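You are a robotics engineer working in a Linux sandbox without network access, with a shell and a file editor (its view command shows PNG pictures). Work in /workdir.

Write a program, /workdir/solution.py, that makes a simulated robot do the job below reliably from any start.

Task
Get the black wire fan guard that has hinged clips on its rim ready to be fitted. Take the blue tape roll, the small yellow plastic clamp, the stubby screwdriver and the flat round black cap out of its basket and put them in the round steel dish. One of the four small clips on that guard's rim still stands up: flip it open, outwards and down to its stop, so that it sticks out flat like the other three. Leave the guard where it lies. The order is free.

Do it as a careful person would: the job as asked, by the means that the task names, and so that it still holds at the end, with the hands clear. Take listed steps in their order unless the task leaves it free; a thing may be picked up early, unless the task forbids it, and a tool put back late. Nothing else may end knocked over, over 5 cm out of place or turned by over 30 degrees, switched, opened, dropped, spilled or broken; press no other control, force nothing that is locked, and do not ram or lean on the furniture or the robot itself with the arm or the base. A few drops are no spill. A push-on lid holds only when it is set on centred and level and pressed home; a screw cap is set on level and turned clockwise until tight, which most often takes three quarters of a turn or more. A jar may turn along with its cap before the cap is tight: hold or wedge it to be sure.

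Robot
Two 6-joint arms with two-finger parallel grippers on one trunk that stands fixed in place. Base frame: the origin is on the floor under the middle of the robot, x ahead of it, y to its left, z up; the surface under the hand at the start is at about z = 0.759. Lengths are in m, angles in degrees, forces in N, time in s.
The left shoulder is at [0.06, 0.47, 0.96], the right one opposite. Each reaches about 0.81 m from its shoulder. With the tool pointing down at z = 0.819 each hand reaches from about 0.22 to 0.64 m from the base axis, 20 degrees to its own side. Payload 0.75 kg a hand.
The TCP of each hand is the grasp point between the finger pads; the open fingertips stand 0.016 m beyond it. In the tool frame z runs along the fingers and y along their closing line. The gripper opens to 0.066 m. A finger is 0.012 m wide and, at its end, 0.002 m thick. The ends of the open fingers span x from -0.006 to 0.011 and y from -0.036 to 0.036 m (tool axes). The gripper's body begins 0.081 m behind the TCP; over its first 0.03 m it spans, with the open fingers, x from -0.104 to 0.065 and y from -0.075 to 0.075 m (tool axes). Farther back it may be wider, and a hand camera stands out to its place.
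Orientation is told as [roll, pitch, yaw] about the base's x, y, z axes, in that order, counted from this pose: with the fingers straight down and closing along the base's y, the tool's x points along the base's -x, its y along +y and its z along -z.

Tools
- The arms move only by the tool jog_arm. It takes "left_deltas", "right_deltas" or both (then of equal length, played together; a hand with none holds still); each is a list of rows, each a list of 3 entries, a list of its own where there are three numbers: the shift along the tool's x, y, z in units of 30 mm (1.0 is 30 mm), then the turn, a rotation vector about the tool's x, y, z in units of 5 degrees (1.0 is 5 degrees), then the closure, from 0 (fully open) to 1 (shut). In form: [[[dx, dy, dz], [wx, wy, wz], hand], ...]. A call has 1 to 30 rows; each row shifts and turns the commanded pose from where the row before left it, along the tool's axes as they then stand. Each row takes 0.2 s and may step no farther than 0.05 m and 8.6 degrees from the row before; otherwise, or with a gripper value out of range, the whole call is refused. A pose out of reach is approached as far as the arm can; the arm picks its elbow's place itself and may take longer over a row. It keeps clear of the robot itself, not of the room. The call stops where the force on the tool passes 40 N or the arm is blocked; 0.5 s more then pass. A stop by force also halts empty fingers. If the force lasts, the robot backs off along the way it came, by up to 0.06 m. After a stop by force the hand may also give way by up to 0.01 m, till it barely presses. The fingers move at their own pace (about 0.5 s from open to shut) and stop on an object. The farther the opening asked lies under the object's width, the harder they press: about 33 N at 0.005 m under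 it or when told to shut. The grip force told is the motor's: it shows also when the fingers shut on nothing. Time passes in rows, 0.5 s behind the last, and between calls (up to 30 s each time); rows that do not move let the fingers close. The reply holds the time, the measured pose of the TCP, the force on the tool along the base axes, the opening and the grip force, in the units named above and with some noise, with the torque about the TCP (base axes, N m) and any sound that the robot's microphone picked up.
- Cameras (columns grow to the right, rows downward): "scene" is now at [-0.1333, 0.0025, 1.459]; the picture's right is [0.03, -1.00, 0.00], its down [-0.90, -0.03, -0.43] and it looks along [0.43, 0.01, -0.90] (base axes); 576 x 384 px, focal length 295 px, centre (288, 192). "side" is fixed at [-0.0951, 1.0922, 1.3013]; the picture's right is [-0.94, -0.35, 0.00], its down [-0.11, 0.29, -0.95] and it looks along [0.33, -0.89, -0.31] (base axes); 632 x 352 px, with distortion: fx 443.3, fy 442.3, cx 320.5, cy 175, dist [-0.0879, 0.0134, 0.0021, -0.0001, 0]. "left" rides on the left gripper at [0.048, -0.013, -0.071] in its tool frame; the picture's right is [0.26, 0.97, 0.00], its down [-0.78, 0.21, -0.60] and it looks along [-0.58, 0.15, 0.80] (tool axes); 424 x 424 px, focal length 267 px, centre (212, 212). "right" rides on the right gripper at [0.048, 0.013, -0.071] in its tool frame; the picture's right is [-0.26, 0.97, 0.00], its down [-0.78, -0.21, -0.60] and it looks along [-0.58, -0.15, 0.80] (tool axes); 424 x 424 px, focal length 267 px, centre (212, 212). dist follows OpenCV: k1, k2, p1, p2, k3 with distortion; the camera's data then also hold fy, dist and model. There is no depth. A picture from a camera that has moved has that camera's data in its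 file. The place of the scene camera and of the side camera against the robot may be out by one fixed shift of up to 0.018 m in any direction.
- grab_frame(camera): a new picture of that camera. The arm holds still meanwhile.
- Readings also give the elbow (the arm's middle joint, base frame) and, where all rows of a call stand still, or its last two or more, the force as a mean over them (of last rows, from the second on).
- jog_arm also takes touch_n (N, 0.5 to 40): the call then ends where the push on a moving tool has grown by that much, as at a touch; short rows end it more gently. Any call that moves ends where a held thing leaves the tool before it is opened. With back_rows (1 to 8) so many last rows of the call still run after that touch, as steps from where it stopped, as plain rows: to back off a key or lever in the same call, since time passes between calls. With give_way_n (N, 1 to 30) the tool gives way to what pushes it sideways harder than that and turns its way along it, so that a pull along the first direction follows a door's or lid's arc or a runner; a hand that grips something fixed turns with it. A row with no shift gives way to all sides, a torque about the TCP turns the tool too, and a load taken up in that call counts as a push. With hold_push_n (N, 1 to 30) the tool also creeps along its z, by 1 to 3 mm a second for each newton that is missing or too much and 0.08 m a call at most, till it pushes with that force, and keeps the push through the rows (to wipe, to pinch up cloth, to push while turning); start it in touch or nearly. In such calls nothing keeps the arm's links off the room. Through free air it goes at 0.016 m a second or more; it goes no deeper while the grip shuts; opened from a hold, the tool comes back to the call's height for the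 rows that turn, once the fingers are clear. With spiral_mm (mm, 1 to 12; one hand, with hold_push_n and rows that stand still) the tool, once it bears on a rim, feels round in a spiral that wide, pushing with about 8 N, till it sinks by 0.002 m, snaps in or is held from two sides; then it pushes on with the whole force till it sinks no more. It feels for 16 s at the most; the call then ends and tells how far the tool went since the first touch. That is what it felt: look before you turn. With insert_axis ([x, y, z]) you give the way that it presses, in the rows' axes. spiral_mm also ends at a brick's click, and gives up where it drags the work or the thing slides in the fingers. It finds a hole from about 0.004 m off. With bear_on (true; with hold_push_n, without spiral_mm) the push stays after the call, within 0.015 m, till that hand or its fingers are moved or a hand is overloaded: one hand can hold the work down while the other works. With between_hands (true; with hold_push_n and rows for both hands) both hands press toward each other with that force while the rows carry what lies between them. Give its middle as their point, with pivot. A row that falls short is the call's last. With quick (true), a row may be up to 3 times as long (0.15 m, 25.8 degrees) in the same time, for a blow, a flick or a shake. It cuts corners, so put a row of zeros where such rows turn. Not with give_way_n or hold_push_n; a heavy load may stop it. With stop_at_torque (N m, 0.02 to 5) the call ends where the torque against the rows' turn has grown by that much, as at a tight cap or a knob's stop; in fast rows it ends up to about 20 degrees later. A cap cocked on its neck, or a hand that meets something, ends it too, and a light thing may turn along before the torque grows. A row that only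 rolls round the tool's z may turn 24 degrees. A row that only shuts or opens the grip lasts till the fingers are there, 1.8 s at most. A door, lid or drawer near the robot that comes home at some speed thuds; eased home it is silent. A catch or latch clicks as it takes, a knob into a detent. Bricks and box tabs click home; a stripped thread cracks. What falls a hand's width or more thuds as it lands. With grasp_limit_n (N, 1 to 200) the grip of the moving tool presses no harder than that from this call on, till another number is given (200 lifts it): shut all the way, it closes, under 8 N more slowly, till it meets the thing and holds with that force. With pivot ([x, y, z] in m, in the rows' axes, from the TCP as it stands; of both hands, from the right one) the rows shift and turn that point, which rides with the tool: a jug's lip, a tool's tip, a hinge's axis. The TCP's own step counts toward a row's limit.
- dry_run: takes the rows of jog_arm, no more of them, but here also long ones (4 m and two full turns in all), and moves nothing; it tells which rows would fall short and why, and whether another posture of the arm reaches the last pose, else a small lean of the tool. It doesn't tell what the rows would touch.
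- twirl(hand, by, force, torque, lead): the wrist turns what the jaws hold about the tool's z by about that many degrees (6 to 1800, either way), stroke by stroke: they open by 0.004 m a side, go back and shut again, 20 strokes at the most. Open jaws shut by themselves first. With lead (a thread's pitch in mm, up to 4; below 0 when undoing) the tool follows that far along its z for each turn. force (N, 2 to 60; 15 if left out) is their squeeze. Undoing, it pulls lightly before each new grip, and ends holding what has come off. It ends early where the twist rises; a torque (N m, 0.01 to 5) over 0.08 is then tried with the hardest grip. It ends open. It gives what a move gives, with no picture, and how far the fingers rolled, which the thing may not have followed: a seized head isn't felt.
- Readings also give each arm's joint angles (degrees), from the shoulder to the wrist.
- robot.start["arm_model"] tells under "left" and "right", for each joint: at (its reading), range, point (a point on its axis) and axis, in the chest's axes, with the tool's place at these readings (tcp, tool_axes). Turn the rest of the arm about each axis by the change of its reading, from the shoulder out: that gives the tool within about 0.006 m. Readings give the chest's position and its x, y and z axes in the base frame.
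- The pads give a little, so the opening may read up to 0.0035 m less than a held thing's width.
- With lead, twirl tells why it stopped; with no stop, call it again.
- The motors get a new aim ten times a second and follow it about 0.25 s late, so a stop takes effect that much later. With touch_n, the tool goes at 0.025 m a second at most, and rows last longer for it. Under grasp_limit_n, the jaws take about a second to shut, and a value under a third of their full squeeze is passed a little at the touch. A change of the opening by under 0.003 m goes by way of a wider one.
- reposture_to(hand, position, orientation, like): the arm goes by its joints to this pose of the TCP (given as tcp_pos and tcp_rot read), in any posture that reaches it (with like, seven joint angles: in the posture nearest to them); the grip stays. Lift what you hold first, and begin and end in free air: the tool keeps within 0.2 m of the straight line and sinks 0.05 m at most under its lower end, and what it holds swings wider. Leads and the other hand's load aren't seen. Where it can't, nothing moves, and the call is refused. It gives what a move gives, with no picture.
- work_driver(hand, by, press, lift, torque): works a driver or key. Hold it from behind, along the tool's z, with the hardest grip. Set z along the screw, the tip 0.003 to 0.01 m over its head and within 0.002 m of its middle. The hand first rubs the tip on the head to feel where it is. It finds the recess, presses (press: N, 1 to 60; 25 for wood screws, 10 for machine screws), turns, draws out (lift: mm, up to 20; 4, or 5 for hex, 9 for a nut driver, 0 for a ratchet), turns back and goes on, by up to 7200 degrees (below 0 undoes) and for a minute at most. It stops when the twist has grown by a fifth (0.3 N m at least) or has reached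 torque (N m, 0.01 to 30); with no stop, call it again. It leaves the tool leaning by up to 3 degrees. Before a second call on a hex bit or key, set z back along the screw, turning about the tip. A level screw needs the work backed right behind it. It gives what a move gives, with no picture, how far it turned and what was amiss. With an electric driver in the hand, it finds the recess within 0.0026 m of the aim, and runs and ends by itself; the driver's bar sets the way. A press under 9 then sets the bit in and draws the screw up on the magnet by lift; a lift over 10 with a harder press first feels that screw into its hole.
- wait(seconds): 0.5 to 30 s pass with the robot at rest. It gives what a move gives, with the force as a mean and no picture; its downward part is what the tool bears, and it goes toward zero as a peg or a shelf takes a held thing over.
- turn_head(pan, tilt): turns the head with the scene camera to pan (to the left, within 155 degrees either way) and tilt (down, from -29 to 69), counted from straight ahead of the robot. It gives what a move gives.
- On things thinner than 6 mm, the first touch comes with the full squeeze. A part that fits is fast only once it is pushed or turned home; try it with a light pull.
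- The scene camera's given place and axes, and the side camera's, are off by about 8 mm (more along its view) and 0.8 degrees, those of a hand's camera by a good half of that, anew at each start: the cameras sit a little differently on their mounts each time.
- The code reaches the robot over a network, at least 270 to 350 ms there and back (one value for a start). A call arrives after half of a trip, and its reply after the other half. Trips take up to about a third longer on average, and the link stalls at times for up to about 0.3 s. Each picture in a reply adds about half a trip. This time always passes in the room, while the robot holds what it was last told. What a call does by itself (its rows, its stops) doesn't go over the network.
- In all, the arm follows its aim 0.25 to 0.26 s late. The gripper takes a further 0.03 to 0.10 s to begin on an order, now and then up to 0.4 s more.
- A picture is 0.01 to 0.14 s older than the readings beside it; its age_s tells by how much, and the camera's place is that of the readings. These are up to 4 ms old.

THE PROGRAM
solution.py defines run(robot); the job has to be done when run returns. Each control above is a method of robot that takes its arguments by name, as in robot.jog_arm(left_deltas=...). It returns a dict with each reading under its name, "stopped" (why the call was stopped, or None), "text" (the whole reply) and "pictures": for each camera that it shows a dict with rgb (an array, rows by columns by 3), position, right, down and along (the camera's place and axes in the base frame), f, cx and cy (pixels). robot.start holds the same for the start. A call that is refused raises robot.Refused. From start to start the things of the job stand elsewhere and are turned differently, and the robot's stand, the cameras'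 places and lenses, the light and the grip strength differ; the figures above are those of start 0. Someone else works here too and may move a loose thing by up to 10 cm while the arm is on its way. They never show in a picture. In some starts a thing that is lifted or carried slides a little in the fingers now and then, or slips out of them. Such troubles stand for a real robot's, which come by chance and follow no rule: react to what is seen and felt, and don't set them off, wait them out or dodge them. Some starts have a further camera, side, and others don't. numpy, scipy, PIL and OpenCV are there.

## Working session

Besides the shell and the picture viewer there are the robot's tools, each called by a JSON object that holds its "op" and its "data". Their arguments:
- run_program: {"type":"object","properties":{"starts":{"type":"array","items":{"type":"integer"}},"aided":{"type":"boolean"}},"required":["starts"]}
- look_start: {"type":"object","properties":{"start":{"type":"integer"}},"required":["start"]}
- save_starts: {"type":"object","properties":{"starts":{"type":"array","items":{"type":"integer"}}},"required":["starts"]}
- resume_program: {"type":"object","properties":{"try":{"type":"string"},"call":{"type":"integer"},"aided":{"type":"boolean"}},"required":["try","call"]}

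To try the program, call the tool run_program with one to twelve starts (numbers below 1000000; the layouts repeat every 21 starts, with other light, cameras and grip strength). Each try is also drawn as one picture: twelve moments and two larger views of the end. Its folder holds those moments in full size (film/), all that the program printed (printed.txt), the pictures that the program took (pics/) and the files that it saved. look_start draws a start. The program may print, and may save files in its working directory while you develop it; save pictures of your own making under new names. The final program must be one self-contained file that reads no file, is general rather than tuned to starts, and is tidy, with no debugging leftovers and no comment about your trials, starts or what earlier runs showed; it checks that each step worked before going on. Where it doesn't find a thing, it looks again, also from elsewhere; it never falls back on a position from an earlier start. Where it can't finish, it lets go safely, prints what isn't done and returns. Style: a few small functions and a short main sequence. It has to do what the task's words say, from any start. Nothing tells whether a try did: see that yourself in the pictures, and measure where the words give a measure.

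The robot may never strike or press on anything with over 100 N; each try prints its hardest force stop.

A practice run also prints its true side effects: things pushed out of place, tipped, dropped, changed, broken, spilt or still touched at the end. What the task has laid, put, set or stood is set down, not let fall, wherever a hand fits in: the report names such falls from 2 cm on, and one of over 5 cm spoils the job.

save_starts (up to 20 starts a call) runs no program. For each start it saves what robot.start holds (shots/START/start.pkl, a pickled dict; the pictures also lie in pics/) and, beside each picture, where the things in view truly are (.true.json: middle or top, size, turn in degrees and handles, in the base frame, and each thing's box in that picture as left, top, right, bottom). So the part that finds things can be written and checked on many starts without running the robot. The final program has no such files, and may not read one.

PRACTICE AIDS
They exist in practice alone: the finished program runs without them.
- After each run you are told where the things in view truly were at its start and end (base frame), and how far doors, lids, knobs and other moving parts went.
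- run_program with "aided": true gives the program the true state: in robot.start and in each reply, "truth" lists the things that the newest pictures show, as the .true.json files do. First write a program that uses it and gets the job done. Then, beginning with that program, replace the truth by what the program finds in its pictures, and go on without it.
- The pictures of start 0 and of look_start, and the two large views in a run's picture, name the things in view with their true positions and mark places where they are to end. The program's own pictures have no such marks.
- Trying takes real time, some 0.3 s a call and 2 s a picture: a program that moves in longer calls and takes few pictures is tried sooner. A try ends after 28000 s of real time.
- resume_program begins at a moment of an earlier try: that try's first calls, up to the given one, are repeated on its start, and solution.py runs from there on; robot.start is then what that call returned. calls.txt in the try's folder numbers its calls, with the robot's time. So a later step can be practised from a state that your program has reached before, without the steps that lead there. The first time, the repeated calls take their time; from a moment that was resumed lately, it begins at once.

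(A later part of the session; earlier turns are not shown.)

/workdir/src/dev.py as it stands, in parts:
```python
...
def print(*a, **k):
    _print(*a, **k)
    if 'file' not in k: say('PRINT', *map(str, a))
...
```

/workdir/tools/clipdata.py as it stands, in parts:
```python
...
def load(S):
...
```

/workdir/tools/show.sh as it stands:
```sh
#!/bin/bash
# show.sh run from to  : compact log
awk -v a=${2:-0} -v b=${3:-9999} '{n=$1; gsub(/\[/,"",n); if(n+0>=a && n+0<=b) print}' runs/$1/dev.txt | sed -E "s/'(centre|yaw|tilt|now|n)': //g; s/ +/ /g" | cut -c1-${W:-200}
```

{"op": "run_program", "data": {"starts": [112,113,114,115,116,117,118,119,120,121,122,123], "aided": false}}

```text
start 112: the program ran to its end; ended at 430 s after 226 calls; force stops 0; side effects: none; picture: runs/022_start112/film.png
truly, at the start (base frame, m): base cap middle [0.4, 0.13, 0.768], turned -90.0 degrees; steel parts dish middle [0.343, -0.149, 0.78], turned -112.0 degrees; plain yoke clamp middle [0.32, 0.13, 0.767], turned -45.0 degrees; insulating tape middle [0.31, 0.21, 0.773], turned -90.0 degrees; stubby screwdriver middle [0.39, 0.21, 0.779], turned 0.0 degrees; left front guard clip middle [0.327, 0.049, 0.815], turned to 0.0 degrees (shut 0.0, open 90.0); right back guard clip middle [0.418, 0.311, 0.797], turned to 90.0 degrees (shut 0.0, open 90.0); left back guard clip middle [0.251, 0.272, 0.797], turned to 90.0 degrees (shut 0.0, open 90.0); rear fan guard middle [0.36, 0.18, 0.784], turned 0.0 degrees; right front guard clip middle [0.499, 0.145, 0.797], turned to 90.0 degrees (shut 0.0, open 90.0); long self-tapping screw middle [0.629, 0.159, 0.763], turned -154.0 degrees; meter switch middle [0.616, -0.36, 0.782], turned to 0.0 degrees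 (shut 0.0, open 90.0); motor screw middle [0.669, 0.147, 0.763], turned 93.0 degrees
truly, at the end (base frame, m): base cap middle [0.352, -0.116, 0.777], turned -72.0 degrees; steel parts dish middle [0.343, -0.149, 0.78], turned -112.0 degrees; plain yoke clamp middle [0.338, -0.187, 0.777], turned -136.0 degrees; insulating tape middle [0.37, -0.15, 0.788], turned -180.0 degrees; stubby screwdriver middle [0.32, -0.164, 0.783], turned -59.0 degrees; left front guard clip middle [0.327, 0.055, 0.815], turned to 0.5 degrees (shut 0.0, open 90.0); right back guard clip middle [0.423, 0.315, 0.797], turned to 90.0 degrees (shut 0.0, open 90.0); left back guard clip middle [0.255, 0.279, 0.797], turned to 90.0 degrees (shut 0.0, open 90.0); fan propeller middle [0.582, -0.651, 0.778], turned -90.0 degrees; rear fan guard middle [0.362, 0.186, 0.784], turned -1.0 degrees; meter switch middle [0.616, -0.36, 0.782], turned to 0.0 degrees (shut 0.0, open 90.0)
truly, parts that move: left front guard clip turns from 0 (shut) to 90 (open) degrees: 0 at the start, 0 to 90 on the way, 0.5 at the end; right back guard clip turns from 0 (shut) to 90 (open) degrees: 90 at the start, 90 to 90 on the way, 90 at the end; left back guard clip turns from 0 (shut) to 90 (open) degrees: 90 at the start, 90 to 90 on the way, 90 at the end; right front guard clip turns from 0 (shut) to 90 (open) degrees: 90 at the start, 90 to 90 on the way, 90 at the end; meter switch turns from 0 (shut) to 90 (open) degrees: 0 at the start, 0 to 0 on the way, 0 at the end
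Trouble: the left arm stopped: stopped in row 3 (left hand): the held thing left the tool; the commanded pose is now the measured one
Done.

start 113: the program ran to its end; ended at 350 s after 191 calls; force stops 0; side effects: none; picture: runs/022_start113/film.png
truly, at the start (base frame, m): base cap middle [0.4, 0.08, 0.768], turned -90.0 degrees; steel parts dish middle [0.374, -0.123, 0.78], turned -17.0 degrees; plain yoke clamp middle [0.32, 0.08, 0.767], turned -45.0 degrees; insulating tape middle [0.31, 0.16, 0.773], turned -90.0 degrees; stubby screwdriver middle [0.39, 0.16, 0.779], turned 0.0 degrees; left front guard clip middle [0.327, -0.001, 0.815], turned to 0.0 degrees (shut 0.0, open 90.0); right back guard clip middle [0.418, 0.261, 0.797], turned to 90.0 degrees (shut 0.0, open 90.0); left back guard clip middle [0.25, 0.222, 0.797], turned to 90.0 degrees (shut 0.0, open 90.0); rear fan guard middle [0.36, 0.13, 0.784], turned 0.0 degrees; right front guard clip middle [0.499, 0.095, 0.797], turned to 90.0 degrees (shut 0.0, open 90.0); motor screw middle [0.669, 0.097, 0.763], turned 93.0 degrees
truly, at the end (base frame, m): base cap middle [0.35, -0.139, 0.777], turned -95.0 degrees; steel parts dish middle [0.375, -0.121, 0.78], turned -19.0 degrees; plain yoke clamp middle [0.404, -0.095, 0.776], turned -89.0 degrees; insulating tape middle [0.387, -0.149, 0.788], turned -102.0 degrees; stubby screwdriver middle [0.388, -0.098, 0.789], turned -14.0 degrees; left front guard clip middle [0.326, -0.007, 0.797], turned to 90.0 degrees (shut 0.0, open 90.0); left back guard clip middle [0.255, 0.225, 0.797], turned to 90.0 degrees (shut 0.0, open 90.0); right back guard clip middle [0.423, 0.261, 0.797], turned to 90.0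 degrees (shut 0.0, open 90.0); fan propeller middle [0.582, -0.701, 0.778], turned -90.0 degrees; meter switch middle [0.616, -0.41, 0.782], turned to 0.0 degrees (shut 0.0, open 90.0); rear fan guard middle [0.363, 0.132, 0.784], turned -1.0 degrees
truly, parts that move: left front guard clip turns from 0 (shut) to 90 (open) degrees: 0 at the start, 0 to 90 on the way, 90 at the end; right back guard clip turns from 0 (shut) to 90 (open) degrees: 90 at the start, 90 to 90 on the way, 90 at the end; left back guard clip turns from 0 (shut) to 90 (open) degrees: 90 at the start, 90 to 90 on the way, 90 at the end; right front guard clip turns from 0 (shut) to 90 (open) degrees: 90 at the start, 90 to 90 on the way, 90 at the end; meter switch turns from 0 (shut) to 90 (open) degrees: 0 at the start, 0 to 0 on the way, 0 at the end
Done.

start 114: the program ran to its end; ended at 1142 s after 550 calls; force stops 0; side effects: dish was pushed out of place; picture: runs/022_start114/film.png
truly, at the start (base frame, m): base cap middle [0.45, 0.13, 0.768], turned -90.0 degrees; steel parts dish middle [0.471, -0.093, 0.78], turned 120.0 degrees; plain yoke clamp middle [0.37, 0.13, 0.767], turned -45.0 degrees; insulating tape middle [0.36, 0.21, 0.773], turned -90.0 degrees; stubby screwdriver middle [0.44, 0.21, 0.779], turned 0.0 degrees; left front guard clip middle [0.377, 0.049, 0.815], turned to 0.0 degrees (shut 0.0, open 90.0); right back guard clip middle [0.468, 0.311, 0.797], turned to 90.0 degrees (shut 0.0, open 90.0); left back guard clip middle [0.3, 0.272, 0.797], turned to 90.0 degrees (shut 0.0, open 90.0); rear fan guard middle [0.41, 0.18, 0.784], turned 0.0 degrees; right front guard clip middle [0.549, 0.145, 0.797], turned to 90.0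 degrees (shut 0.0, open 90.0)
truly, at the end (base frame, m): base cap middle [0.406, -0.046, 0.781], turned 170.0 degrees; steel parts dish middle [0.396, -0.078, 0.795], turned 98.0 degrees; plain yoke clamp middle [0.433, -0.062, 0.773], turned -122.0 degrees; insulating tape middle [0.365, 0.21, 0.773], turned -101.0 degrees; stubby screwdriver middle [0.372, -0.126, 0.777], turned -54.0 degrees; left front guard clip middle [0.377, 0.04, 0.797], turned to 90.0 degrees (shut 0.0, open 90.0); left back guard clip middle [0.301, 0.271, 0.797], turned to 90.0 degrees (shut 0.0, open 90.0); right back guard clip middle [0.468, 0.31, 0.797], turned to 90.0 degrees (shut 0.0, open 90.0); rear fan guard middle [0.411, 0.18, 0.784], turned 0.0 degrees; fan propeller middle [0.632, -0.651, 0.778], turned -90.0 degrees
truly, parts that move: left front guard clip turns from 0 (shut) to 90 (open) degrees: 0 at the start, 0 to 90 on the way, 90 at the end; right back guard clip turns from 0 (shut) to 90 (open) degrees: 90 at the start, 90 to 90 on the way, 90 at the end; left back guard clip turns from 0 (shut) to 90 (open) degrees: 90 at the start, 90 to 90 on the way, 90 at the end; right front guard clip turns from 0 (shut) to 90 (open) degrees: 90 at the start, 90 to 90 on the way, 90 at the end; meter switch turns from 0 (shut) to 90 (open) degrees: 0 at the start, 0 to 0 on the way, 0 at the end
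Trouble: the stubby screwdriver is not where it was
Trouble: the fingers do not get down beside the stubby screwdriver
Trouble: the fingers do not get down beside the stubby screwdriver
Trouble: the fingers do not get down beside the stubby screwdriver
Trouble: the dish is not where it was
Trouble: the stubby screwdriver has swivelled in the fingers
Trouble: the stubby screwdriver is not where it was
Trouble: the stubby screwdriver is not where it was
Trouble: the stubby screwdriver is not where it was
Trouble: the dish is not where it was
Trouble: the dish is not where it was
Trouble: the dish is not where it was
Trouble: the dish is not where it was
Trouble: the tape roll does not get down
Not done: the stubby screwdriver is not laid in the dish; the tape roll is not laid in the dish

start 115: the program ran to its end; ended at 401 s after 217 calls; force stops 0; side effects: none; picture: runs/022_start115/film.png
truly, at the start (base frame, m): base cap middle [0.45, 0.13, 0.768], turned -90.0 degrees; steel parts dish middle [0.379, -0.132, 0.78], turned -131.0 degrees; plain yoke clamp middle [0.37, 0.13, 0.767], turned -45.0 degrees; insulating tape middle [0.36, 0.21, 0.773], turned -90.0 degrees; stubby screwdriver middle [0.44, 0.21, 0.779], turned 0.0 degrees; left front guard clip middle [0.377, 0.049, 0.815], turned to 0.0 degrees (shut 0.0, open 90.0); left back guard clip middle [0.3, 0.272, 0.797], turned to 90.0 degrees (shut 0.0, open 90.0); rear fan guard middle [0.41, 0.18, 0.784], turned 0.0 degrees; right front guard clip middle [0.549, 0.145, 0.797], turned to 90.0 degrees (shut 0.0, open 90.0); right back guard clip middle [0.468, 0.311, 0.797], turned to 90.0 degrees (shut 0.0, open 90.0)
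truly, at the end (base frame, m): base cap middle [0.383, -0.096, 0.777], turned -122.0 degrees; steel parts dish middle [0.382, -0.132, 0.78], turned -133.0 degrees; plain yoke clamp middle [0.374, -0.169, 0.776], turned -140.0 degrees; insulating tape middle [0.361, -0.128, 0.788], turned 146.0 degrees; stubby screwdriver middle [0.4, -0.154, 0.789], turned -134.0 degrees; left front guard clip middle [0.369, 0.043, 0.797], turned to 90.0 degrees (shut 0.0, open 90.0); left back guard clip middle [0.301, 0.276, 0.797], turned to 90.0 degrees (shut 0.0, open 90.0); right back guard clip middle [0.47, 0.31, 0.797], turned to 90.0 degrees (shut 0.0, open 90.0); rear fan guard middle [0.408, 0.181, 0.784], turned -2.0 degrees; fan propeller middle [0.632, -0.651, 0.778], turned -90.0 degrees
truly, parts that move: left front guard clip turns from 0 (shut) to 90 (open) degrees: 0 at the start, 0 to 90 on the way, 90 at the end; left back guard clip turns from 0 (shut) to 90 (open) degrees: 90 at the start, 90 to 90 on the way, 90 at the end; right front guard clip turns from 0 (shut) to 90 (open) degrees: 90 at the start, 90 to 90 on the way, 90 at the end; right back guard clip turns from 0 (shut) to 90 (open) degrees: 90 at the start, 90 to 90 on the way, 90 at the end; meter switch turns from 0 (shut) to 90 (open) degrees: 0 at the start, 0 to 0 on the way, 0 at the end
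Done.

start 116: the program ran to its end; ended at 412 s after 216 calls; force stops 0; side effects: none; picture: runs/022_start116/film.png
truly, at the start (base frame, m): base cap middle [0.45, 0.13, 0.768], turned -90.0 degrees; steel parts dish middle [0.458, -0.091, 0.78], turned -82.0 degrees; plain yoke clamp middle [0.37, 0.13, 0.767], turned -45.0 degrees; insulating tape middle [0.36, 0.21, 0.773], turned -90.0 degrees; stubby screwdriver middle [0.44, 0.21, 0.779], turned 0.0 degrees; left front guard clip middle [0.377, 0.049, 0.815], turned to 0.0 degrees (shut 0.0, open 90.0); right back guard clip middle [0.468, 0.311, 0.797], turned to 90.0 degrees (shut 0.0, open 90.0); left back guard clip middle [0.301, 0.272, 0.797], turned to 90.0 degrees (shut 0.0, open 90.0); rear fan guard middle [0.41, 0.18, 0.784], turned 0.0 degrees; right front guard clip middle [0.549, 0.145, 0.797], turned to 90.0 degrees (shut 0.0, open 90.0); worn bearing middle [0.777, 0.342, 0.763], turned -90.0 degrees; motor screw middle [0.719, 0.147, 0.763], turned 93.0 degrees; front end shield middle [0.79, 0.251, 0.772], turned -38.0 degrees
truly, at the end (base frame, m): base cap middle [0.484, -0.074, 0.777], turned -91.0 degrees; steel parts dish middle [0.458, -0.091, 0.78], turned -82.0 degrees; plain yoke clamp middle [0.429, -0.105, 0.777], turned -120.0 degrees; insulating tape middle [0.45, -0.075, 0.79], turned -140.0 degrees; stubby screwdriver middle [0.451, -0.12, 0.789], turned -176.0 degrees; left front guard clip middle [0.379, 0.041, 0.797], turned to 90.0 degrees (shut 0.0, open 90.0); left back guard clip middle [0.298, 0.27, 0.797], turned to 90.0 degrees (shut 0.0, open 90.0); right back guard clip middle [0.464, 0.313, 0.797], turned to 90.0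 degrees (shut 0.0, open 90.0); rear fan guard middle [0.41, 0.182, 0.784], turned 2.0 degrees; fan propeller middle [0.632, -0.651, 0.778], turned -90.0 degrees
truly, parts that move: left front guard clip turns from 0 (shut) to 90 (open) degrees: 0 at the start, 0 to 90 on the way, 90 at the end; right back guard clip turns from 0 (shut) to 90 (open) degrees: 90 at the start, 90 to 90 on the way, 90 at the end; left back guard clip turns from 0 (shut) to 90 (open) degrees: 90 at the start, 90 to 90 on the way, 90 at the end; right front guard clip turns from 0 (shut) to 90 (open) degrees: 90 at the start, 90 to 90 on the way, 90 at the end; meter switch turns from 0 (shut) to 90 (open) degrees: 0 at the start, 0 to 0 on the way, 0 at the end
Done.

start 117: the program ran to its end; ended at 369 s after 194 calls; force stops 0; side effects: none; picture: runs/022_start117/film.png
truly, at the start (base frame, m): base cap middle [0.45, 0.18, 0.768], turned -90.0 degrees; steel parts dish middle [0.48, -0.035, 0.78], turned 47.0 degrees; plain yoke clamp middle [0.37, 0.18, 0.767], turned -45.0 degrees; insulating tape middle [0.36, 0.26, 0.773], turned -90.0 degrees; stubby screwdriver middle [0.44, 0.26, 0.779], turned 0.0 degrees; left front guard clip middle [0.377, 0.099, 0.815], turned to 0.0 degrees (shut 0.0, open 90.0); left back guard clip middle [0.3, 0.322, 0.797], turned to 90.0 degrees (shut 0.0, open 90.0); rear fan guard middle [0.41, 0.23, 0.784], turned 0.0 degrees; right back guard clip middle [0.468, 0.361, 0.797], turned to 90.0 degrees (shut 0.0, open 90.0); right front guard clip middle [0.549, 0.195, 0.797], turned to 90.0 degrees (shut 0.0, open 90.0)
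truly, at the end (base frame, m): base cap middle [0.512, -0.052, 0.777], turned -104.0 degrees; steel parts dish middle [0.48, -0.035, 0.78], turned 47.0 degrees; plain yoke clamp middle [0.442, -0.014, 0.777], turned -24.0 degrees; insulating tape middle [0.493, -0.017, 0.788], turned -151.0 degrees; stubby screwdriver middle [0.453, -0.037, 0.789], turned 90.0 degrees; left front guard clip middle [0.376, 0.092, 0.797], turned to 90.0 degrees (shut 0.0, open 90.0); left back guard clip middle [0.301, 0.322, 0.797], turned to 90.0 degrees (shut 0.0, open 90.0); right back guard clip middle [0.468, 0.361, 0.797], turned to 90.0 degrees (shut 0.0, open 90.0); rear fan guard middle [0.41, 0.231, 0.784], turned 0.0 degrees; fan propeller middle [0.632, -0.601, 0.778], turned -90.0 degrees; right front guard clip middle [0.549, 0.196, 0.797], turned to 90.0 degrees (shut 0.0, open 90.0)
truly, parts that move: left front guard clip turns from 0 (shut) to 90 (open) degrees: 0 at the start, 0 to 90 on the way, 90 at the end; left back guard clip turns from 0 (shut) to 90 (open) degrees: 90 at the start, 90 to 90 on the way, 90 at the end; right back guard clip turns from 0 (shut) to 90 (open) degrees: 90 at the start, 90 to 90 on the way, 90 at the end; right front guard clip turns from 0 (shut) to 90 (open) degrees: 90 at the start, 90 to 90 on the way, 90 at the end; meter switch turns from 0 (shut) to 90 (open) degrees: 0 at the start, 0 to 0 on the way, 0 at the end
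Done.

start 118: the program ran to its end; ended at 751 s after 372 calls; force stops 0; side effects: none; picture: runs/022_start118/film.png
truly, at the start (base frame, m): base cap middle [0.4, 0.18, 0.768], turned -90.0 degrees; steel parts dish middle [0.429, -0.068, 0.78], turned -2.0 degrees; plain yoke clamp middle [0.32, 0.18, 0.767], turned -45.0 degrees; insulating tape middle [0.31, 0.26, 0.773], turned -90.0 degrees; stubby screwdriver middle [0.39, 0.26, 0.779], turned 0.0 degrees; left front guard clip middle [0.327, 0.099, 0.815], turned to 0.0 degrees (shut 0.0, open 90.0); right back guard clip middle [0.418, 0.361, 0.797], turned to 90.0 degrees (shut 0.0, open 90.0); left back guard clip middle [0.251, 0.322, 0.797], turned to 90.0 degrees (shut 0.0, open 90.0); rear fan guard middle [0.36, 0.23, 0.784], turned 0.0 degrees; right front guard clip middle [0.499, 0.195, 0.797], turned to 90.0 degrees (shut 0.0, open 90.0); meter switch middle [0.616, -0.31, 0.782], turned to 0.0 degrees (shut 0.0, open 90.0)
truly, at the end (base frame, m): base cap middle [0.307, 0.015, 0.763], turned -61.0 degrees; steel parts dish middle [0.462, -0.012, 0.78], turned -2.0 degrees; plain yoke clamp middle [0.423, -0.035, 0.776], turned -108.0 degrees; insulating tape middle [0.486, -0.027, 0.782], turned -83.0 degrees; stubby screwdriver middle [0.431, -0.016, 0.789], turned -94.0 degrees; left front guard clip middle [0.328, 0.09, 0.797], turned to 90.0 degrees (shut 0.0, open 90.0); left back guard clip middle [0.251, 0.32, 0.797], turned to 90.0 degrees (shut 0.0, open 90.0); right back guard clip middle [0.418, 0.36, 0.797], turned to 90.0 degrees (shut 0.0, open 90.0); rear fan guard middle [0.361, 0.229, 0.784], turned 1.0 degrees; fan propeller middle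 [0.582, -0.601, 0.778], turned -90.0 degrees; right front guard clip middle [0.501, 0.196, 0.797], turned to 90.0 degrees (shut 0.0, open 90.0)
truly, parts that move: left front guard clip turns from 0 (shut) to 90 (open) degrees: 0 at the start, 0 to 90 on the way, 90 at the end; right back guard clip turns from 0 (shut) to 90 (open) degrees: 90 at the start, 90 to 90 on the way, 90 at the end; left back guard clip turns from 0 (shut) to 90 (open) degrees: 90 at the start, 90 to 90 on the way, 90 at the end; right front guard clip turns from 0 (shut) to 90 (open) degrees: 90 at the start, 90 to 90 on the way, 90 at the end; meter switch turns from 0 (shut) to 90 (open) degrees: 0 at the start, 0 to 0 on the way, 0 at the end
Trouble: the dish is not where it was
Trouble: the tape roll does not get down
Trouble: the tape roll does not get down
Not done: the black cap is not laid in the dish

start 119: the program ran to its end; ended at 528 s after 275 calls; force stops 0; side effects: none; picture: runs/022_start119/film.png
truly, at the start (base frame, m): base cap middle [0.45, 0.13, 0.768], turned -90.0 degrees; steel parts dish middle [0.424, -0.14, 0.78], turned 37.0 degrees; plain yoke clamp middle [0.37, 0.13, 0.767], turned -45.0 degrees; insulating tape middle [0.36, 0.21, 0.773], turned -90.0 degrees; stubby screwdriver middle [0.44, 0.21, 0.779], turned 0.0 degrees; left front guard clip middle [0.377, 0.049, 0.815], turned to 0.0 degrees (shut 0.0, open 90.0); left back guard clip middle [0.301, 0.272, 0.797], turned to 90.0 degrees (shut 0.0, open 90.0); right back guard clip middle [0.468, 0.311, 0.797], turned to 90.0 degrees (shut 0.0, open 90.0); rear fan guard middle [0.41, 0.18, 0.784], turned 0.0 degrees; right front guard clip middle [0.549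, 0.145, 0.797], turned to 90.0 degrees (shut 0.0, open 90.0)
truly, at the end (base frame, m): base cap middle [0.513, -0.227, 0.777], turned -139.0 degrees; steel parts dish middle [0.492, -0.21, 0.78], turned 37.0 degrees; plain yoke clamp middle [0.456, -0.193, 0.776], turned -73.0 degrees; insulating tape middle [0.505, -0.193, 0.788], turned -150.0 degrees; stubby screwdriver middle [0.46, -0.212, 0.79], turned 107.0 degrees; left front guard clip middle [0.379, 0.041, 0.797], turned to 90.0 degrees (shut 0.0, open 90.0); left back guard clip middle [0.297, 0.269, 0.797], turned to 90.0 degrees (shut 0.0, open 90.0); right back guard clip middle [0.464, 0.313, 0.797], turned to 90.0 degrees (shut 0.0, open 90.0); rear fan guard middle [0.409, 0.181, 0.784], turned 2.0 degrees; fan propeller middle [0.632, -0.651, 0.778], turned -90.0 degrees
truly, parts that move: left front guard clip turns from 0 (shut) to 90 (open) degrees: 0 at the start, 0 to 90 on the way, 90 at the end; left back guard clip turns from 0 (shut) to 90 (open) degrees: 90 at the start, 90 to 90 on the way, 90 at the end; right back guard clip turns from 0 (shut) to 90 (open) degrees: 90 at the start, 90 to 90 on the way, 90 at the end; right front guard clip turns from 0 (shut) to 90 (open) degrees: 90 at the start, 90 to 90 on the way, 90 at the end; meter switch turns from 0 (shut) to 90 (open) degrees: 0 at the start, 0 to 0 on the way, 0 at the end
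Trouble: the dish is not where it was
Trouble: the stubby screwdriver has swivelled in the fingers
Done.

start 120: the program ran to its end; ended at 388 s after 210 calls; force stops 0; side effects: none; picture: runs/022_start120/film.png
truly, at the start (base frame, m): base cap middle [0.45, 0.13, 0.768], turned -90.0 degrees; steel parts dish middle [0.431, -0.13, 0.78], turned -75.0 degrees; plain yoke clamp middle [0.37, 0.13, 0.767], turned -45.0 degrees; insulating tape middle [0.36, 0.21, 0.773], turned -90.0 degrees; stubby screwdriver middle [0.44, 0.21, 0.779], turned 0.0 degrees; left front guard clip middle [0.377, 0.049, 0.815], turned to 0.0 degrees (shut 0.0, open 90.0); rear fan guard middle [0.41, 0.18, 0.784], turned 0.0 degrees; left back guard clip middle [0.301, 0.272, 0.797], turned to 90.0 degrees (shut 0.0, open 90.0); right front guard clip middle [0.549, 0.145, 0.797], turned to 90.0 degrees (shut 0.0, open 90.0); right back guard clip middle [0.468, 0.311, 0.797], turned to 90.0 degrees (shut 0.0, open 90.0); long self-tapping screw middle [0.679, 0.159, 0.763], turned -154.0 degrees
truly, at the end (base frame, m): base cap middle [0.426, -0.163, 0.777], turned -61.0 degrees; steel parts dish middle [0.431, -0.13, 0.78], turned -74.0 degrees; plain yoke clamp middle [0.431, -0.087, 0.777], turned -90.0 degrees; insulating tape middle [0.452, -0.133, 0.788], turned -124.0 degrees; stubby screwdriver middle [0.416, -0.104, 0.79], turned 39.0 degrees; left front guard clip middle [0.377, 0.04, 0.797], turned to 90.0 degrees (shut 0.0, open 90.0); left back guard clip middle [0.3, 0.27, 0.797], turned to 90.0 degrees (shut 0.0, open 90.0); right back guard clip middle [0.467, 0.311, 0.797], turned to 90.0 degrees (shut 0.0, open 90.0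); rear fan guard middle [0.41, 0.18, 0.784], turned 1.0 degrees; fan propeller middle [0.632, -0.651, 0.778], turned -90.0 degrees
truly, parts that move: left front guard clip turns from 0 (shut) to 90 (open) degrees: 0 at the start, 0 to 90 on the way, 90 at the end; left back guard clip turns from 0 (shut) to 90 (open) degrees: 90 at the start, 90 to 90 on the way, 90 at the end; right front guard clip turns from 0 (shut) to 90 (open) degrees: 90 at the start, 90 to 90 on the way, 90 at the end; right back guard clip turns from 0 (shut) to 90 (open) degrees: 90 at the start, 90 to 90 on the way, 90 at the end; meter switch turns from 0 (shut) to 90 (open) degrees: 0 at the start, 0 to 0 on the way, 0 at the end
Done.

start 121: the program ran to its end; ended at 388 s after 212 calls; force stops 0; side effects: none; picture: runs/022_start121/film.png
truly, at the start (base frame, m): base cap middle [0.45, 0.13, 0.768], turned -90.0 degrees; steel parts dish middle [0.393, -0.161, 0.78], turned 166.0 degrees; plain yoke clamp middle [0.37, 0.13, 0.767], turned -45.0 degrees; insulating tape middle [0.36, 0.21, 0.773], turned -90.0 degrees; stubby screwdriver middle [0.44, 0.21, 0.779], turned 0.0 degrees; left front guard clip middle [0.377, 0.049, 0.815], turned to 0.0 degrees (shut 0.0, open 90.0); right back guard clip middle [0.468, 0.311, 0.797], turned to 90.0 degrees (shut 0.0, open 90.0); left back guard clip middle [0.301, 0.272, 0.797], turned to 90.0 degrees (shut 0.0, open 90.0); rear fan guard middle [0.41, 0.18, 0.784], turned 0.0 degrees; right front guard clip middle [0.549, 0.145, 0.797], turned to 90.0 degrees (shut 0.0, open 90.0); long self-tapping screw middle [0.679, 0.159, 0.763], turned -154.0 degrees; motor screw middle [0.719, 0.147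, 0.763], turned 93.0 degrees
truly, at the end (base frame, m): base cap middle [0.37, -0.181, 0.777], turned -104.0 degrees; steel parts dish middle [0.393, -0.161, 0.78], turned 165.0 degrees; plain yoke clamp middle [0.423, -0.131, 0.777], turned -107.0 degrees; insulating tape middle [0.404, -0.185, 0.788], turned -105.0 degrees; stubby screwdriver middle [0.395, -0.138, 0.79], turned -6.0 degrees; left front guard clip middle [0.378, 0.045, 0.798], turned to 89.0 degrees (shut 0.0, open 90.0); left back guard clip middle [0.304, 0.276, 0.797], turned to 90.0 degrees (shut 0.0, open 90.0); right back guard clip middle [0.472, 0.314, 0.797], turned to 90.0 degrees (shut 0.0, open 90.0); rear fan guard middle [0.413, 0.184, 0.784], turned 0.0 degrees; fan propeller middle [0.632, -0.651, 0.778], turned -90.0 degrees
truly, parts that move: left front guard clip turns from 0 (shut) to 90 (open) degrees: 0 at the start, 0 to 90 on the way, 89 at the end; right back guard clip turns from 0 (shut) to 90 (open) degrees: 90 at the start, 90 to 90 on the way, 90 at the end; left back guard clip turns from 0 (shut) to 90 (open) degrees: 90 at the start, 90 to 90 on the way, 90 at the end; right front guard clip turns from 0 (shut) to 90 (open) degrees: 90 at the start, 90 to 90 on the way, 90 at the end; meter switch turns from 0 (shut) to 90 (open) degrees: 0 at the start, 0 to 0 on the way, 0 at the end
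Done.

start 122: the program ran to its end; ended at 386 s after 209 calls; force stops 0; side effects: none; picture: runs/022_start122/film.png
truly, at the start (base frame, m): base cap middle [0.4, 0.18, 0.768], turned -90.0 degrees; steel parts dish middle [0.411, -0.115, 0.78], turned 106.0 degrees; plain yoke clamp middle [0.32, 0.18, 0.767], turned -45.0 degrees; insulating tape middle [0.31, 0.26, 0.773], turned -90.0 degrees; stubby screwdriver middle [0.39, 0.26, 0.779], turned 0.0 degrees; left front guard clip middle [0.327, 0.099, 0.815], turned to 0.0 degrees (shut 0.0, open 90.0); right back guard clip middle [0.418, 0.361, 0.797], turned to 90.0 degrees (shut 0.0, open 90.0); left back guard clip middle [0.251, 0.322, 0.797], turned to 90.0 degrees (shut 0.0, open 90.0); rear fan guard middle [0.36, 0.23, 0.784], turned 0.0 degrees; right front guard clip middle [0.499, 0.195, 0.797], turned to 90.0 degrees (shut 0.0, open 90.0); long self-tapping screw middle [0.629, 0.209, 0.763], turned -154.0 degrees; motor screw middle [0.669, 0.197, 0.763], turned 93.0 degrees; worn bearing middle [0.727, 0.392, 0.763], turned -90.0 degrees; front end shield middle [0.74, 0.301, 0.772], turned -38.0 degrees
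truly, at the end (base frame, m): base cap middle [0.442, -0.096, 0.777], turned -136.0 degrees; steel parts dish middle [0.411, -0.115, 0.78], turned 106.0 degrees; plain yoke clamp middle [0.377, -0.135, 0.777], turned -63.0 degrees; insulating tape middle [0.428, -0.133, 0.788], turned -76.0 degrees; stubby screwdriver middle [0.384, -0.11, 0.79], turned -107.0 degrees; left front guard clip middle [0.327, 0.091, 0.797], turned to 90.0 degrees (shut 0.0, open 90.0); right back guard clip middle [0.416, 0.361, 0.797], turned to 90.0 degrees (shut 0.0, open 90.0); left back guard clip middle [0.249, 0.321, 0.797], turned to 90.0 degrees (shut 0.0, open 90.0); fan propeller middle [0.582, -0.601, 0.778], turned -90.0 degrees; rear fan guard middle [0.36, 0.23, 0.784], turned 1.0 degrees; right front guard clip middle [0.499, 0.197, 0.797], turned to 90.0 degrees (shut 0.0, open 90.0); meter switch middle [0.616, -0.31, 0.782], turned to 0.0 degrees (shut 0.0, open 90.0)
truly, parts that move: left front guard clip turns from 0 (shut) to 90 (open) degrees: 0 at the start, 0 to 90 on the way, 90 at the end; right back guard clip turns from 0 (shut) to 90 (open) degrees: 90 at the start, 90 to 90 on the way, 90 at the end; left back guard clip turns from 0 (shut) to 90 (open) degrees: 90 at the start, 90 to 90 on the way, 90 at the end; right front guard clip turns from 0 (shut) to 90 (open) degrees: 90 at the start, 90 to 90 on the way, 90 at the end; meter switch turns from 0 (shut) to 90 (open) degrees: 0 at the start, 0 to 0 on the way, 0 at the end
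Done.

start 123: the program ran to its end; ended at 326 s after 170 calls; force stops 0; side effects: none; picture: runs/022_start123/film.png
truly, at the start (base frame, m): base cap middle [0.45, 0.08, 0.768], turned -90.0 degrees; steel parts dish middle [0.358, -0.114, 0.78], turned -96.0 degrees; plain yoke clamp middle [0.37, 0.08, 0.767], turned -45.0 degrees; insulating tape middle [0.36, 0.16, 0.773], turned -90.0 degrees; stubby screwdriver middle [0.44, 0.16, 0.779], turned 0.0 degrees; left front guard clip middle [0.377, -0.001, 0.815], turned to 0.0 degrees (shut 0.0, open 90.0); left back guard clip middle [0.3, 0.222, 0.797], turned to 90.0 degrees (shut 0.0, open 90.0); rear fan guard middle [0.41, 0.13, 0.784], turned 0.0 degrees; right back guard clip middle [0.468, 0.261, 0.797], turned to 90.0 degrees (shut 0.0, open 90.0); right front guard clip middle [0.549, 0.095, 0.797], turned to 90.0 degrees (shut 0.0, open 90.0); long self-tapping screw middle [0.679, 0.11, 0.763], turned -154.0 degrees
truly, at the end (base frame, m): base cap middle [0.368, -0.083, 0.777], turned -166.0 degrees; steel parts dish middle [0.358, -0.114, 0.78], turned -96.0 degrees; plain yoke clamp middle [0.349, -0.154, 0.777], turned 148.0 degrees; insulating tape middle [0.382, -0.118, 0.788], turned -106.0 degrees; stubby screwdriver middle [0.332, -0.125, 0.79], turned -79.0 degrees; left front guard clip middle [0.374, -0.008, 0.797], turned to 90.0 degrees (shut 0.0, open 90.0); left back guard clip middle [0.299, 0.222, 0.797], turned to 90.0 degrees (shut 0.0, open 90.0); right back guard clip middle [0.467, 0.261, 0.797], turned to 90.0 degrees (shut 0.0, open 90.0)
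truly, parts that move: left front guard clip turns from 0 (shut) to 90 (open) degrees: 0 at the start, 0 to 90 on the way, 90 at the end; left back guard clip turns from 0 (shut) to 90 (open) degrees: 90 at the start, 90 to 90 on the way, 90 at the end; right back guard clip turns from 0 (shut) to 90 (open) degrees: 90 at the start, 90 to 90 on the way, 90 at the end; right front guard clip turns from 0 (shut) to 90 (open) degrees: 90 at the start, 90 to 90 on the way, 90 at the end; meter switch turns from 0 (shut) to 90 (open) degrees: 0 at the start, 0 to 0 on the way, 0 at the end
Done.
```

```bash
cd /workdir; grep -n "PRINT\|STOP\|SOUND\|PLAN\|mark\|CLIP" runs/022_start112/dev.txt | cut -c1-200
```

```text
37:[17 41s]   mark 254.1925 1.1459 0.9516 {}
44:[23 55s]   mark 253.6195 90.5273 0.9252 {}
45:[23 55s] CLIP {} {}
46:[23 55s] PLAN black cap (left (0.0 0.0) [0.3692 0.1368 4.7124] [ 0.272  -0.0165 11.2574])
69:[43 88s] PLAN black cap (right (3.1416 0.0) [ 0.272  -0.0165 17.017 ] [ 0.3163 -0.1126 10.7338])
98:[68 131s] PLAN yellow clamp (left (0.0 0.0) [0.2892 0.138  5.4978] [ 0.2845 -0.0035  4.4214])
123:[90 170s] PLAN yellow clamp (right (3.1416 0.0) [ 0.2845 -0.0035  4.4214] [ 0.3013 -0.1838  3.8978])
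154:[116 215s] PLAN stubby screwdriver (left (0.0 0.0) [0.3448 0.2176 0.    ] [ 0.2715 -0.016  10.472 ])
170:[131 247s] STOPPED stopped in row 3 (left hand): the held thing left the tool; the commanded pose is now the measured one | time_s: 246.6;left_tcp_pos: [0.3014, -0.0331, 0.8107];left_tcp_rot: [2.0
171:[131 247s] PRINT Trouble: the left arm stopped: stopped in row 3 (left hand): the held thing left the tool; the commanded pose is now the measured one
214:[154 300s] PLAN stubby screwdriver (right (0.0 0.0) [ 0.2691 -0.0017  1.159 ] [ 0.2799 -0.1436  5.236 ])
243:[179 342s] PLAN tape roll (left (3.1416 0.2) [0.284  0.218  2.3562] [ 0.3735 -0.016   8.1158])
268:[201 381s] PLAN tape roll (right (0.0 0.0) [ 0.3735 -0.016   8.1158] [ 0.3385 -0.1438  7.0686])
298:[226 430s] PRINT Done.
```

```bash
cd /workdir && grep "PRINT\|STOP\|SOUND\|PLAN\|CHART" runs/022_start118/dev.txt | cut -c1-200; cat tools/pics.py
```

```text
[4 8s] CHART True [0.39  0.238] [ 0.448 -0.062] {} {}
[27 58s] PLAN black cap (left (0.0 0.0) [0.4272 0.192  4.7124] [0.333 0.027 5.236])
[47 90s] PLAN black cap (right (0.0 0.4) [0.333  0.027  7.3304] [ 0.4704 -0.034   6.2832])
[50 100s] PLAN black cap (right (0.0 0.4) [0.3198 0.031  7.3304] [ 0.4704 -0.034   6.2832])
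[62 119s] PRINT Trouble: the dish is not where it was
[74 141s] CHART True [0.392 0.236] [ 0.482 -0.008] {} {}
[116 238s] PLAN yellow clamp (left (0.0 0.4) [0.35   0.1872 5.4978] [ 0.4553 -0.033   4.6832])
[142 286s] PLAN stubby screwdriver (left (0.0 0.4) [0.4028 0.2676 0.    ] [0.457  0.01   4.7124])
[170 340s] PLAN tape roll (left (3.1416 0.2) [0.342  0.2672 2.3562] [ 0.314 -0.071  7.854])
[192 380s] PLAN tape roll (right (3.1416 0.4) [ 0.314 -0.071 10.472] [0.4884 0.0025 9.4248])
[195 390s] PLAN tape roll (right (3.1416 0.4) [ 0.306 -0.061 10.472] [0.4884 0.0025 9.4248])
[211 417s] PRINT Trouble: the tape roll does not get down
[227 445s] CHART True [0.39  0.236] [ 0.484 -0.008] {} {}
[271 548s] PLAN tape roll (right (3.1416 0.4) [ 0.3083 -0.0615  3.927 ] [0.4956 0.0127 3.1416])
[287 574s] PRINT Trouble: the tape roll does not get down
[303 602s] CHART True [0.39  0.236] [ 0.484 -0.008] {} {}
[347 702s] PLAN tape roll (right (0.0 0.2) [ 0.3078 -0.0623  0.5236] [ 0.5057 -0.0194  7.854 ])
[372 751s] PRINT Not done: the black cap is not laid in the dish
"""pics.py cols scale run:n,n run:n ...  -> /tmp/a.png"""
import sys; sys.path.insert(0,'/workdir/tools')
from replay import *
S=module(); ims=[];lab=[]
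for spec in sys.argv[3:]:
    run,ns=spec.split(':'); ns=list(map(int,ns.split(',')))
    V={e['n']:(e,c,v) for e,c,v in views(S,'/workdir/runs/'+run) if e['n'] in ns}
    for n in ns:
        e,c,v=V[n]; im=v.whole.copy()
        if c!='scene': m=np.isnan(v.rgb[...,0]); im[m]=0.7*im[m]+[60,0,0]
        ims.append(im); lab.append(f'{run} {n} {c}')
sheet(ims,int(sys.argv[1]),'/tmp/a.png',lab,float(sys.argv[2]))
```

```bash
cd /workdir && W=170 tools/show.sh 022_start112 116 226 | grep -v "rings\|dish\|clips" | awk 'NR<=22 || /seek|PLAN|CAL|CHART|lower|grip|PRINT/'; python3 - <<'E'
import pickle
L=pickle.load(open('/workdir/runs/022_start112/log.pkl','rb'))['log']
print([(e['n'],list(e['pic'])[0][0],e['why'][1]) for e in L])
E
```

```text
[116 215s] seek black cap [ 0.311 -0.143 0. ] 0.064 -> ([ 0.315 -0.1154 0. ] 0.6936) {}
[116 215s] seek yellow clamp [ 0.311 -0.143 0. ] 0.064 -> ([ 0.3062 -0.1798 0.6854] 0.8265) {}
[116 215s] PLAN stubby screwdriver (left (0.0 0.0) [0.3448 0.2176 0. ] [ 0.2715 -0.016 10.472 ])
[117 220s] mv r [ 0.28 -0.52 0.979 -0. 0. ] err [ 3.8 1.8 -3.3] [ 0.3 -0.3] gap 0.066 0.1 F (-8.4 2.4 -3.1) elb 118
[118 223s] mv l [ 0.345 0.218 0.83 -0. 0. ] err [ 0.7 4.3 -2.3] [0.1 0. ] gap 0.066 0.0 F (-9.0 8.3 2.2) elb 104
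[119 223s] seek stubby screwdriver [0.3448 0.2176 0. ] 0.05 -> ([ 0.3428 0.2196 -0.1 ] 0.8681) {}
[120 226s] mv l [ 0.343 0.22 0.803 -0.1 0. ] err [-0.7 0.3 -1.6] [ 0.3 -0.3] gap 0.053 0.0 F (2.7 -0.7 6.8) elb 105
[121 227s] mv l [ 0.343 0.22 0.789 -0.1 0. ] err [ 0.4 -1.8 -0. ] [-0.3 0.3] gap 0.053 0.0 F (2.8 -1.6 5.7) elb 105
[122 229s] mv l [ 0.343 0.22 0.777 -0.1 0. ] err [-0.1 -1.4 -0.6] [-0. -0.2] gap 0.053 0.1 F (-2.3 0.7 5.7) elb 105
[123 230s] mv l [ 0.343 0.22 0.771 -0.1 0. ] err [ 0.3 -0.2 -0.5] [-0.1 -0.3] gap 0.053 0.1 F (-2.5 1.4 5.4) elb 105
[124 231s] mv l [ 0.343 0.22 0.767 -0.1 0. ] err [ 1. -0.5 -0.1] [-0.1 -0.2] gap 0.053 0.1 F (-2.2 0.7 5.8) elb 105
[124 231s] lower left -0.1
[125 233s] grip left 0.0 0.0325
[126 236s] mv l [ 0.344 0.219 0.884 -0.102 -0.001] err [ 1.5 -1.4 0.1] [-0.1 0.1] gap 0.0329 21.0 F (-0.8 -0.7 -9.7) elb 99
[127 240s] mv l [ 0.271 -0.016 0.884 -2.094 0. ] err [ 0.5 0.2 -5.6] [ 0.1 -0.8] gap 0.0329 20.9 F (-11.2 24.8 -3.9) elb 49
[128 242s] mv l [ 0.271 -0.016 0.834 10.472 0. ] err [0.2 0.3 0.3] [ 0.1 -0.2] gap 0.0329 20.8 F (1.5 -4.1 6.8) elb 54
[129 243s] mv l [ 0.271 -0.016 0.822 10.472 0. ] err [0.3 0.2 0.8] [ 0.1 -0.1] gap 0.0329 21.3 F (0.3 -1.3 5.6) elb 55
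[130 245s] mv l [ 0.271 -0.016 0.81 10.472 0. ] err [-0.1 0.3 -0.8] [-0.2 0.1] gap 0.0329 21.2 F (1.0 -0.3 4.3) elb 57
[131 247s] STOPPED stopped in row 3 (left hand): the held thing left the tool; the commanded pose is now the measured one | time_s: 246.6;left_tcp_pos: [0.3014, -0.0331, 
[131 247s] PRINT Trouble: the left arm stopped: stopped in row 3 (left hand): the held thing left the tool; the commanded pose is now the measured one
[132 248s] grip left 0.007 0.006
[133 250s] mv l [ 0.272 -0.015 0.83 -2.097 0.001] err [-0.1 1.3 0.4] [-0.1 0. ] gap 0.006 0.0 F (0.5 0.2 -7.8) elb 56
[136 256s] CHART True [0.334 0.186] [ 0.322 -0.148] {} {}
[140 265s] CAL right [ 0.0465 0.0153 -0.0668] [-0.2238 -1.0196] [-0.0358 0.0051 -0.0016]
[142 270s] seek black cap [ 0.313 -0.143 0. ] 0.064 -> ([ 0.3162 -0.1154 0. ] 0.6242) {}
[142 270s] seek yellow clamp [ 0.313 -0.143 0. ] 0.064 -> ([ 0.307 -0.1806 0.7854] 0.8445) {}
[142 270s] seek stubby screwdriver [ 0.313 -0.143 0. ] 0.064 -> ([ 0.261 -0.107 3.6652] 0.1445) {}
[142 270s] seek tape roll [ 0.313 -0.143 0. ] 0.064 -> ([ 0.261 -0.131 0. ] 0.0439) {}
[147 281s] CAL left [ 0.0445 -0.0121 -0.0668] [1.9997 0.7352] [-0.0196 0.0161 0.0012]
[147 281s] seek tape roll [0.334 0.186 0. ] 0.16 -> ([0.284 0.218 0. ] 0.8406) {}
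[147 281s] seek stubby screwdriver [0.334 0.186 0. ] 0.16 -> ([0.332 0.2228 0.1 ] 0.4265) {}
[149 287s] seek stubby screwdriver [0.332 0.2228 0.1 ] 0.05 -> ([0.332 0.226 0.1 ] 0.4443) {}
[149 287s] seek stubby screwdriver [0.334 0.186 0. ] 0.16 -> ([0.3004 0.1732 5.0742] 0.481) {}
[151 289s] seek stubby screwdriver [0.3004 0.1732 5.0742] 0.05 -> ([0.2984 0.1792 8.2158] 0.4734) {}
[151 289s] seek stubby screwdriver [0.3235 0.0215 0. ] 0.38 -> ([ 0.2759 -0.0065 1.259 ] 0.7191) {}
[154 300s] seek stubby screwdriver [ 0.2759 -0.0065 1.259 ] 0.05 -> ([ 0.2691 -0.0017 1.159 ] 0.8711) {}
[154 300s] PLAN stubby screwdriver (right (0.0 0.0) [ 0.2691 -0.0017 1.159 ] [ 0.2799 -0.1436 5.236 ])
[156 302s] seek stubby screwdriver [ 0.2691 -0.0017 1.159 ] 0.05 -> ([ 0.2683 -0.0017 1.159 ] 0.8959) {}
[161 310s] lower right 1.2
[162 312s] grip right 0.0 0.0336
[175 334s] lower right -0.7
[176 336s] grip right 0.0398 0.0398
[179 342s] seek stubby screwdriver [ 0.313 -0.143 0. ] 0.064 -> ([ 0.2806 -0.143 5.186 ] 0.8288) {}
[179 342s] PLAN tape roll (left (3.1416 0.2) [0.284 0.218 2.3562] [ 0.3735 -0.016 8.1158])
[182 350s] seek tape roll [0.284 0.218 2.3562] 0.05 -> ([0.288 0.224 2.3562] 0.819) {}
[187 358s] lower left -0.5
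[188 360s] grip left 0.0 0.0135
[199 378s] lower left 0.7
[200 379s] grip left 0.0204 0.0204
[201 381s] PLAN tape roll (right (0.0 0.0) [ 0.3735 -0.016 8.1158] [ 0.3385 -0.1438 7.0686])
[204 391s] seek tape roll [ 0.3735 -0.016 8.1158] 0.05 -> ([ 0.3675 -0.0172 8.1158] 0.8199) {}
[209 399s] lower right 0.1
[210 401s] grip right 0.0 0.0131
[221 420s] lower right 5.9
[222 422s] grip right 0.02 0.02
[225 426s] seek stubby screwdriver [ 0.314 -0.142 0. ] 0.064 -> ([ 0.2808 -0.1428 5.186 ] 0.8189) {}
[225 426s] seek tape roll [ 0.314 -0.142 0. ] 0.064 -> ([ 0.344 -0.142 0. ] 0.7215) {}
[226 430s] PRINT Done.
[(4, 's', 'attempt'), (6, 'r', 'overlook'), (8, 'r', 'overlook'), (10, 'r', 'overlook'), (13, 'l', 'overlook'), (15, 'l', 'overlook'), (17, 'l', 'check_clip'), (23, 'l', 'check_clip'), (25, 'l', 'locate'), (46, 'r', 'locate'), (57, 'r', 'put'), (68, 'r', 'overlook'), (71, 'l', 'locate'), (93, 'r', 'locate'), (104, 'r', 'put'), (116, 'r', 'overlook'), (119, 'l', 'locate'), (136, 's', 'attempt'), (138, 'r', 'overlook'), (140, 'r', 'overlook'), (142, 'r', 'overlook'), (145, 'l', 'overlook'), (147, 'l', 'overlook'), (149, 'l', 'overlook'), (151, 'l', 'overlook'), (154, 'r', 'overlook'), (156, 'r', 'locate'), (165, 'r', 'put'), (179, 'r', 'overlook'), (182, 'l', 'locate'), (204, 'r', 'locate'), (213, 'r', 'put'), (225, 'r', 'overlook')]
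```

```bash
cd /workdir && python3 tools/pics.py 4 0.9 022_start112:23,25,46,93,119,138,140,154,156,182,204,147
```

```text
(no output)
```

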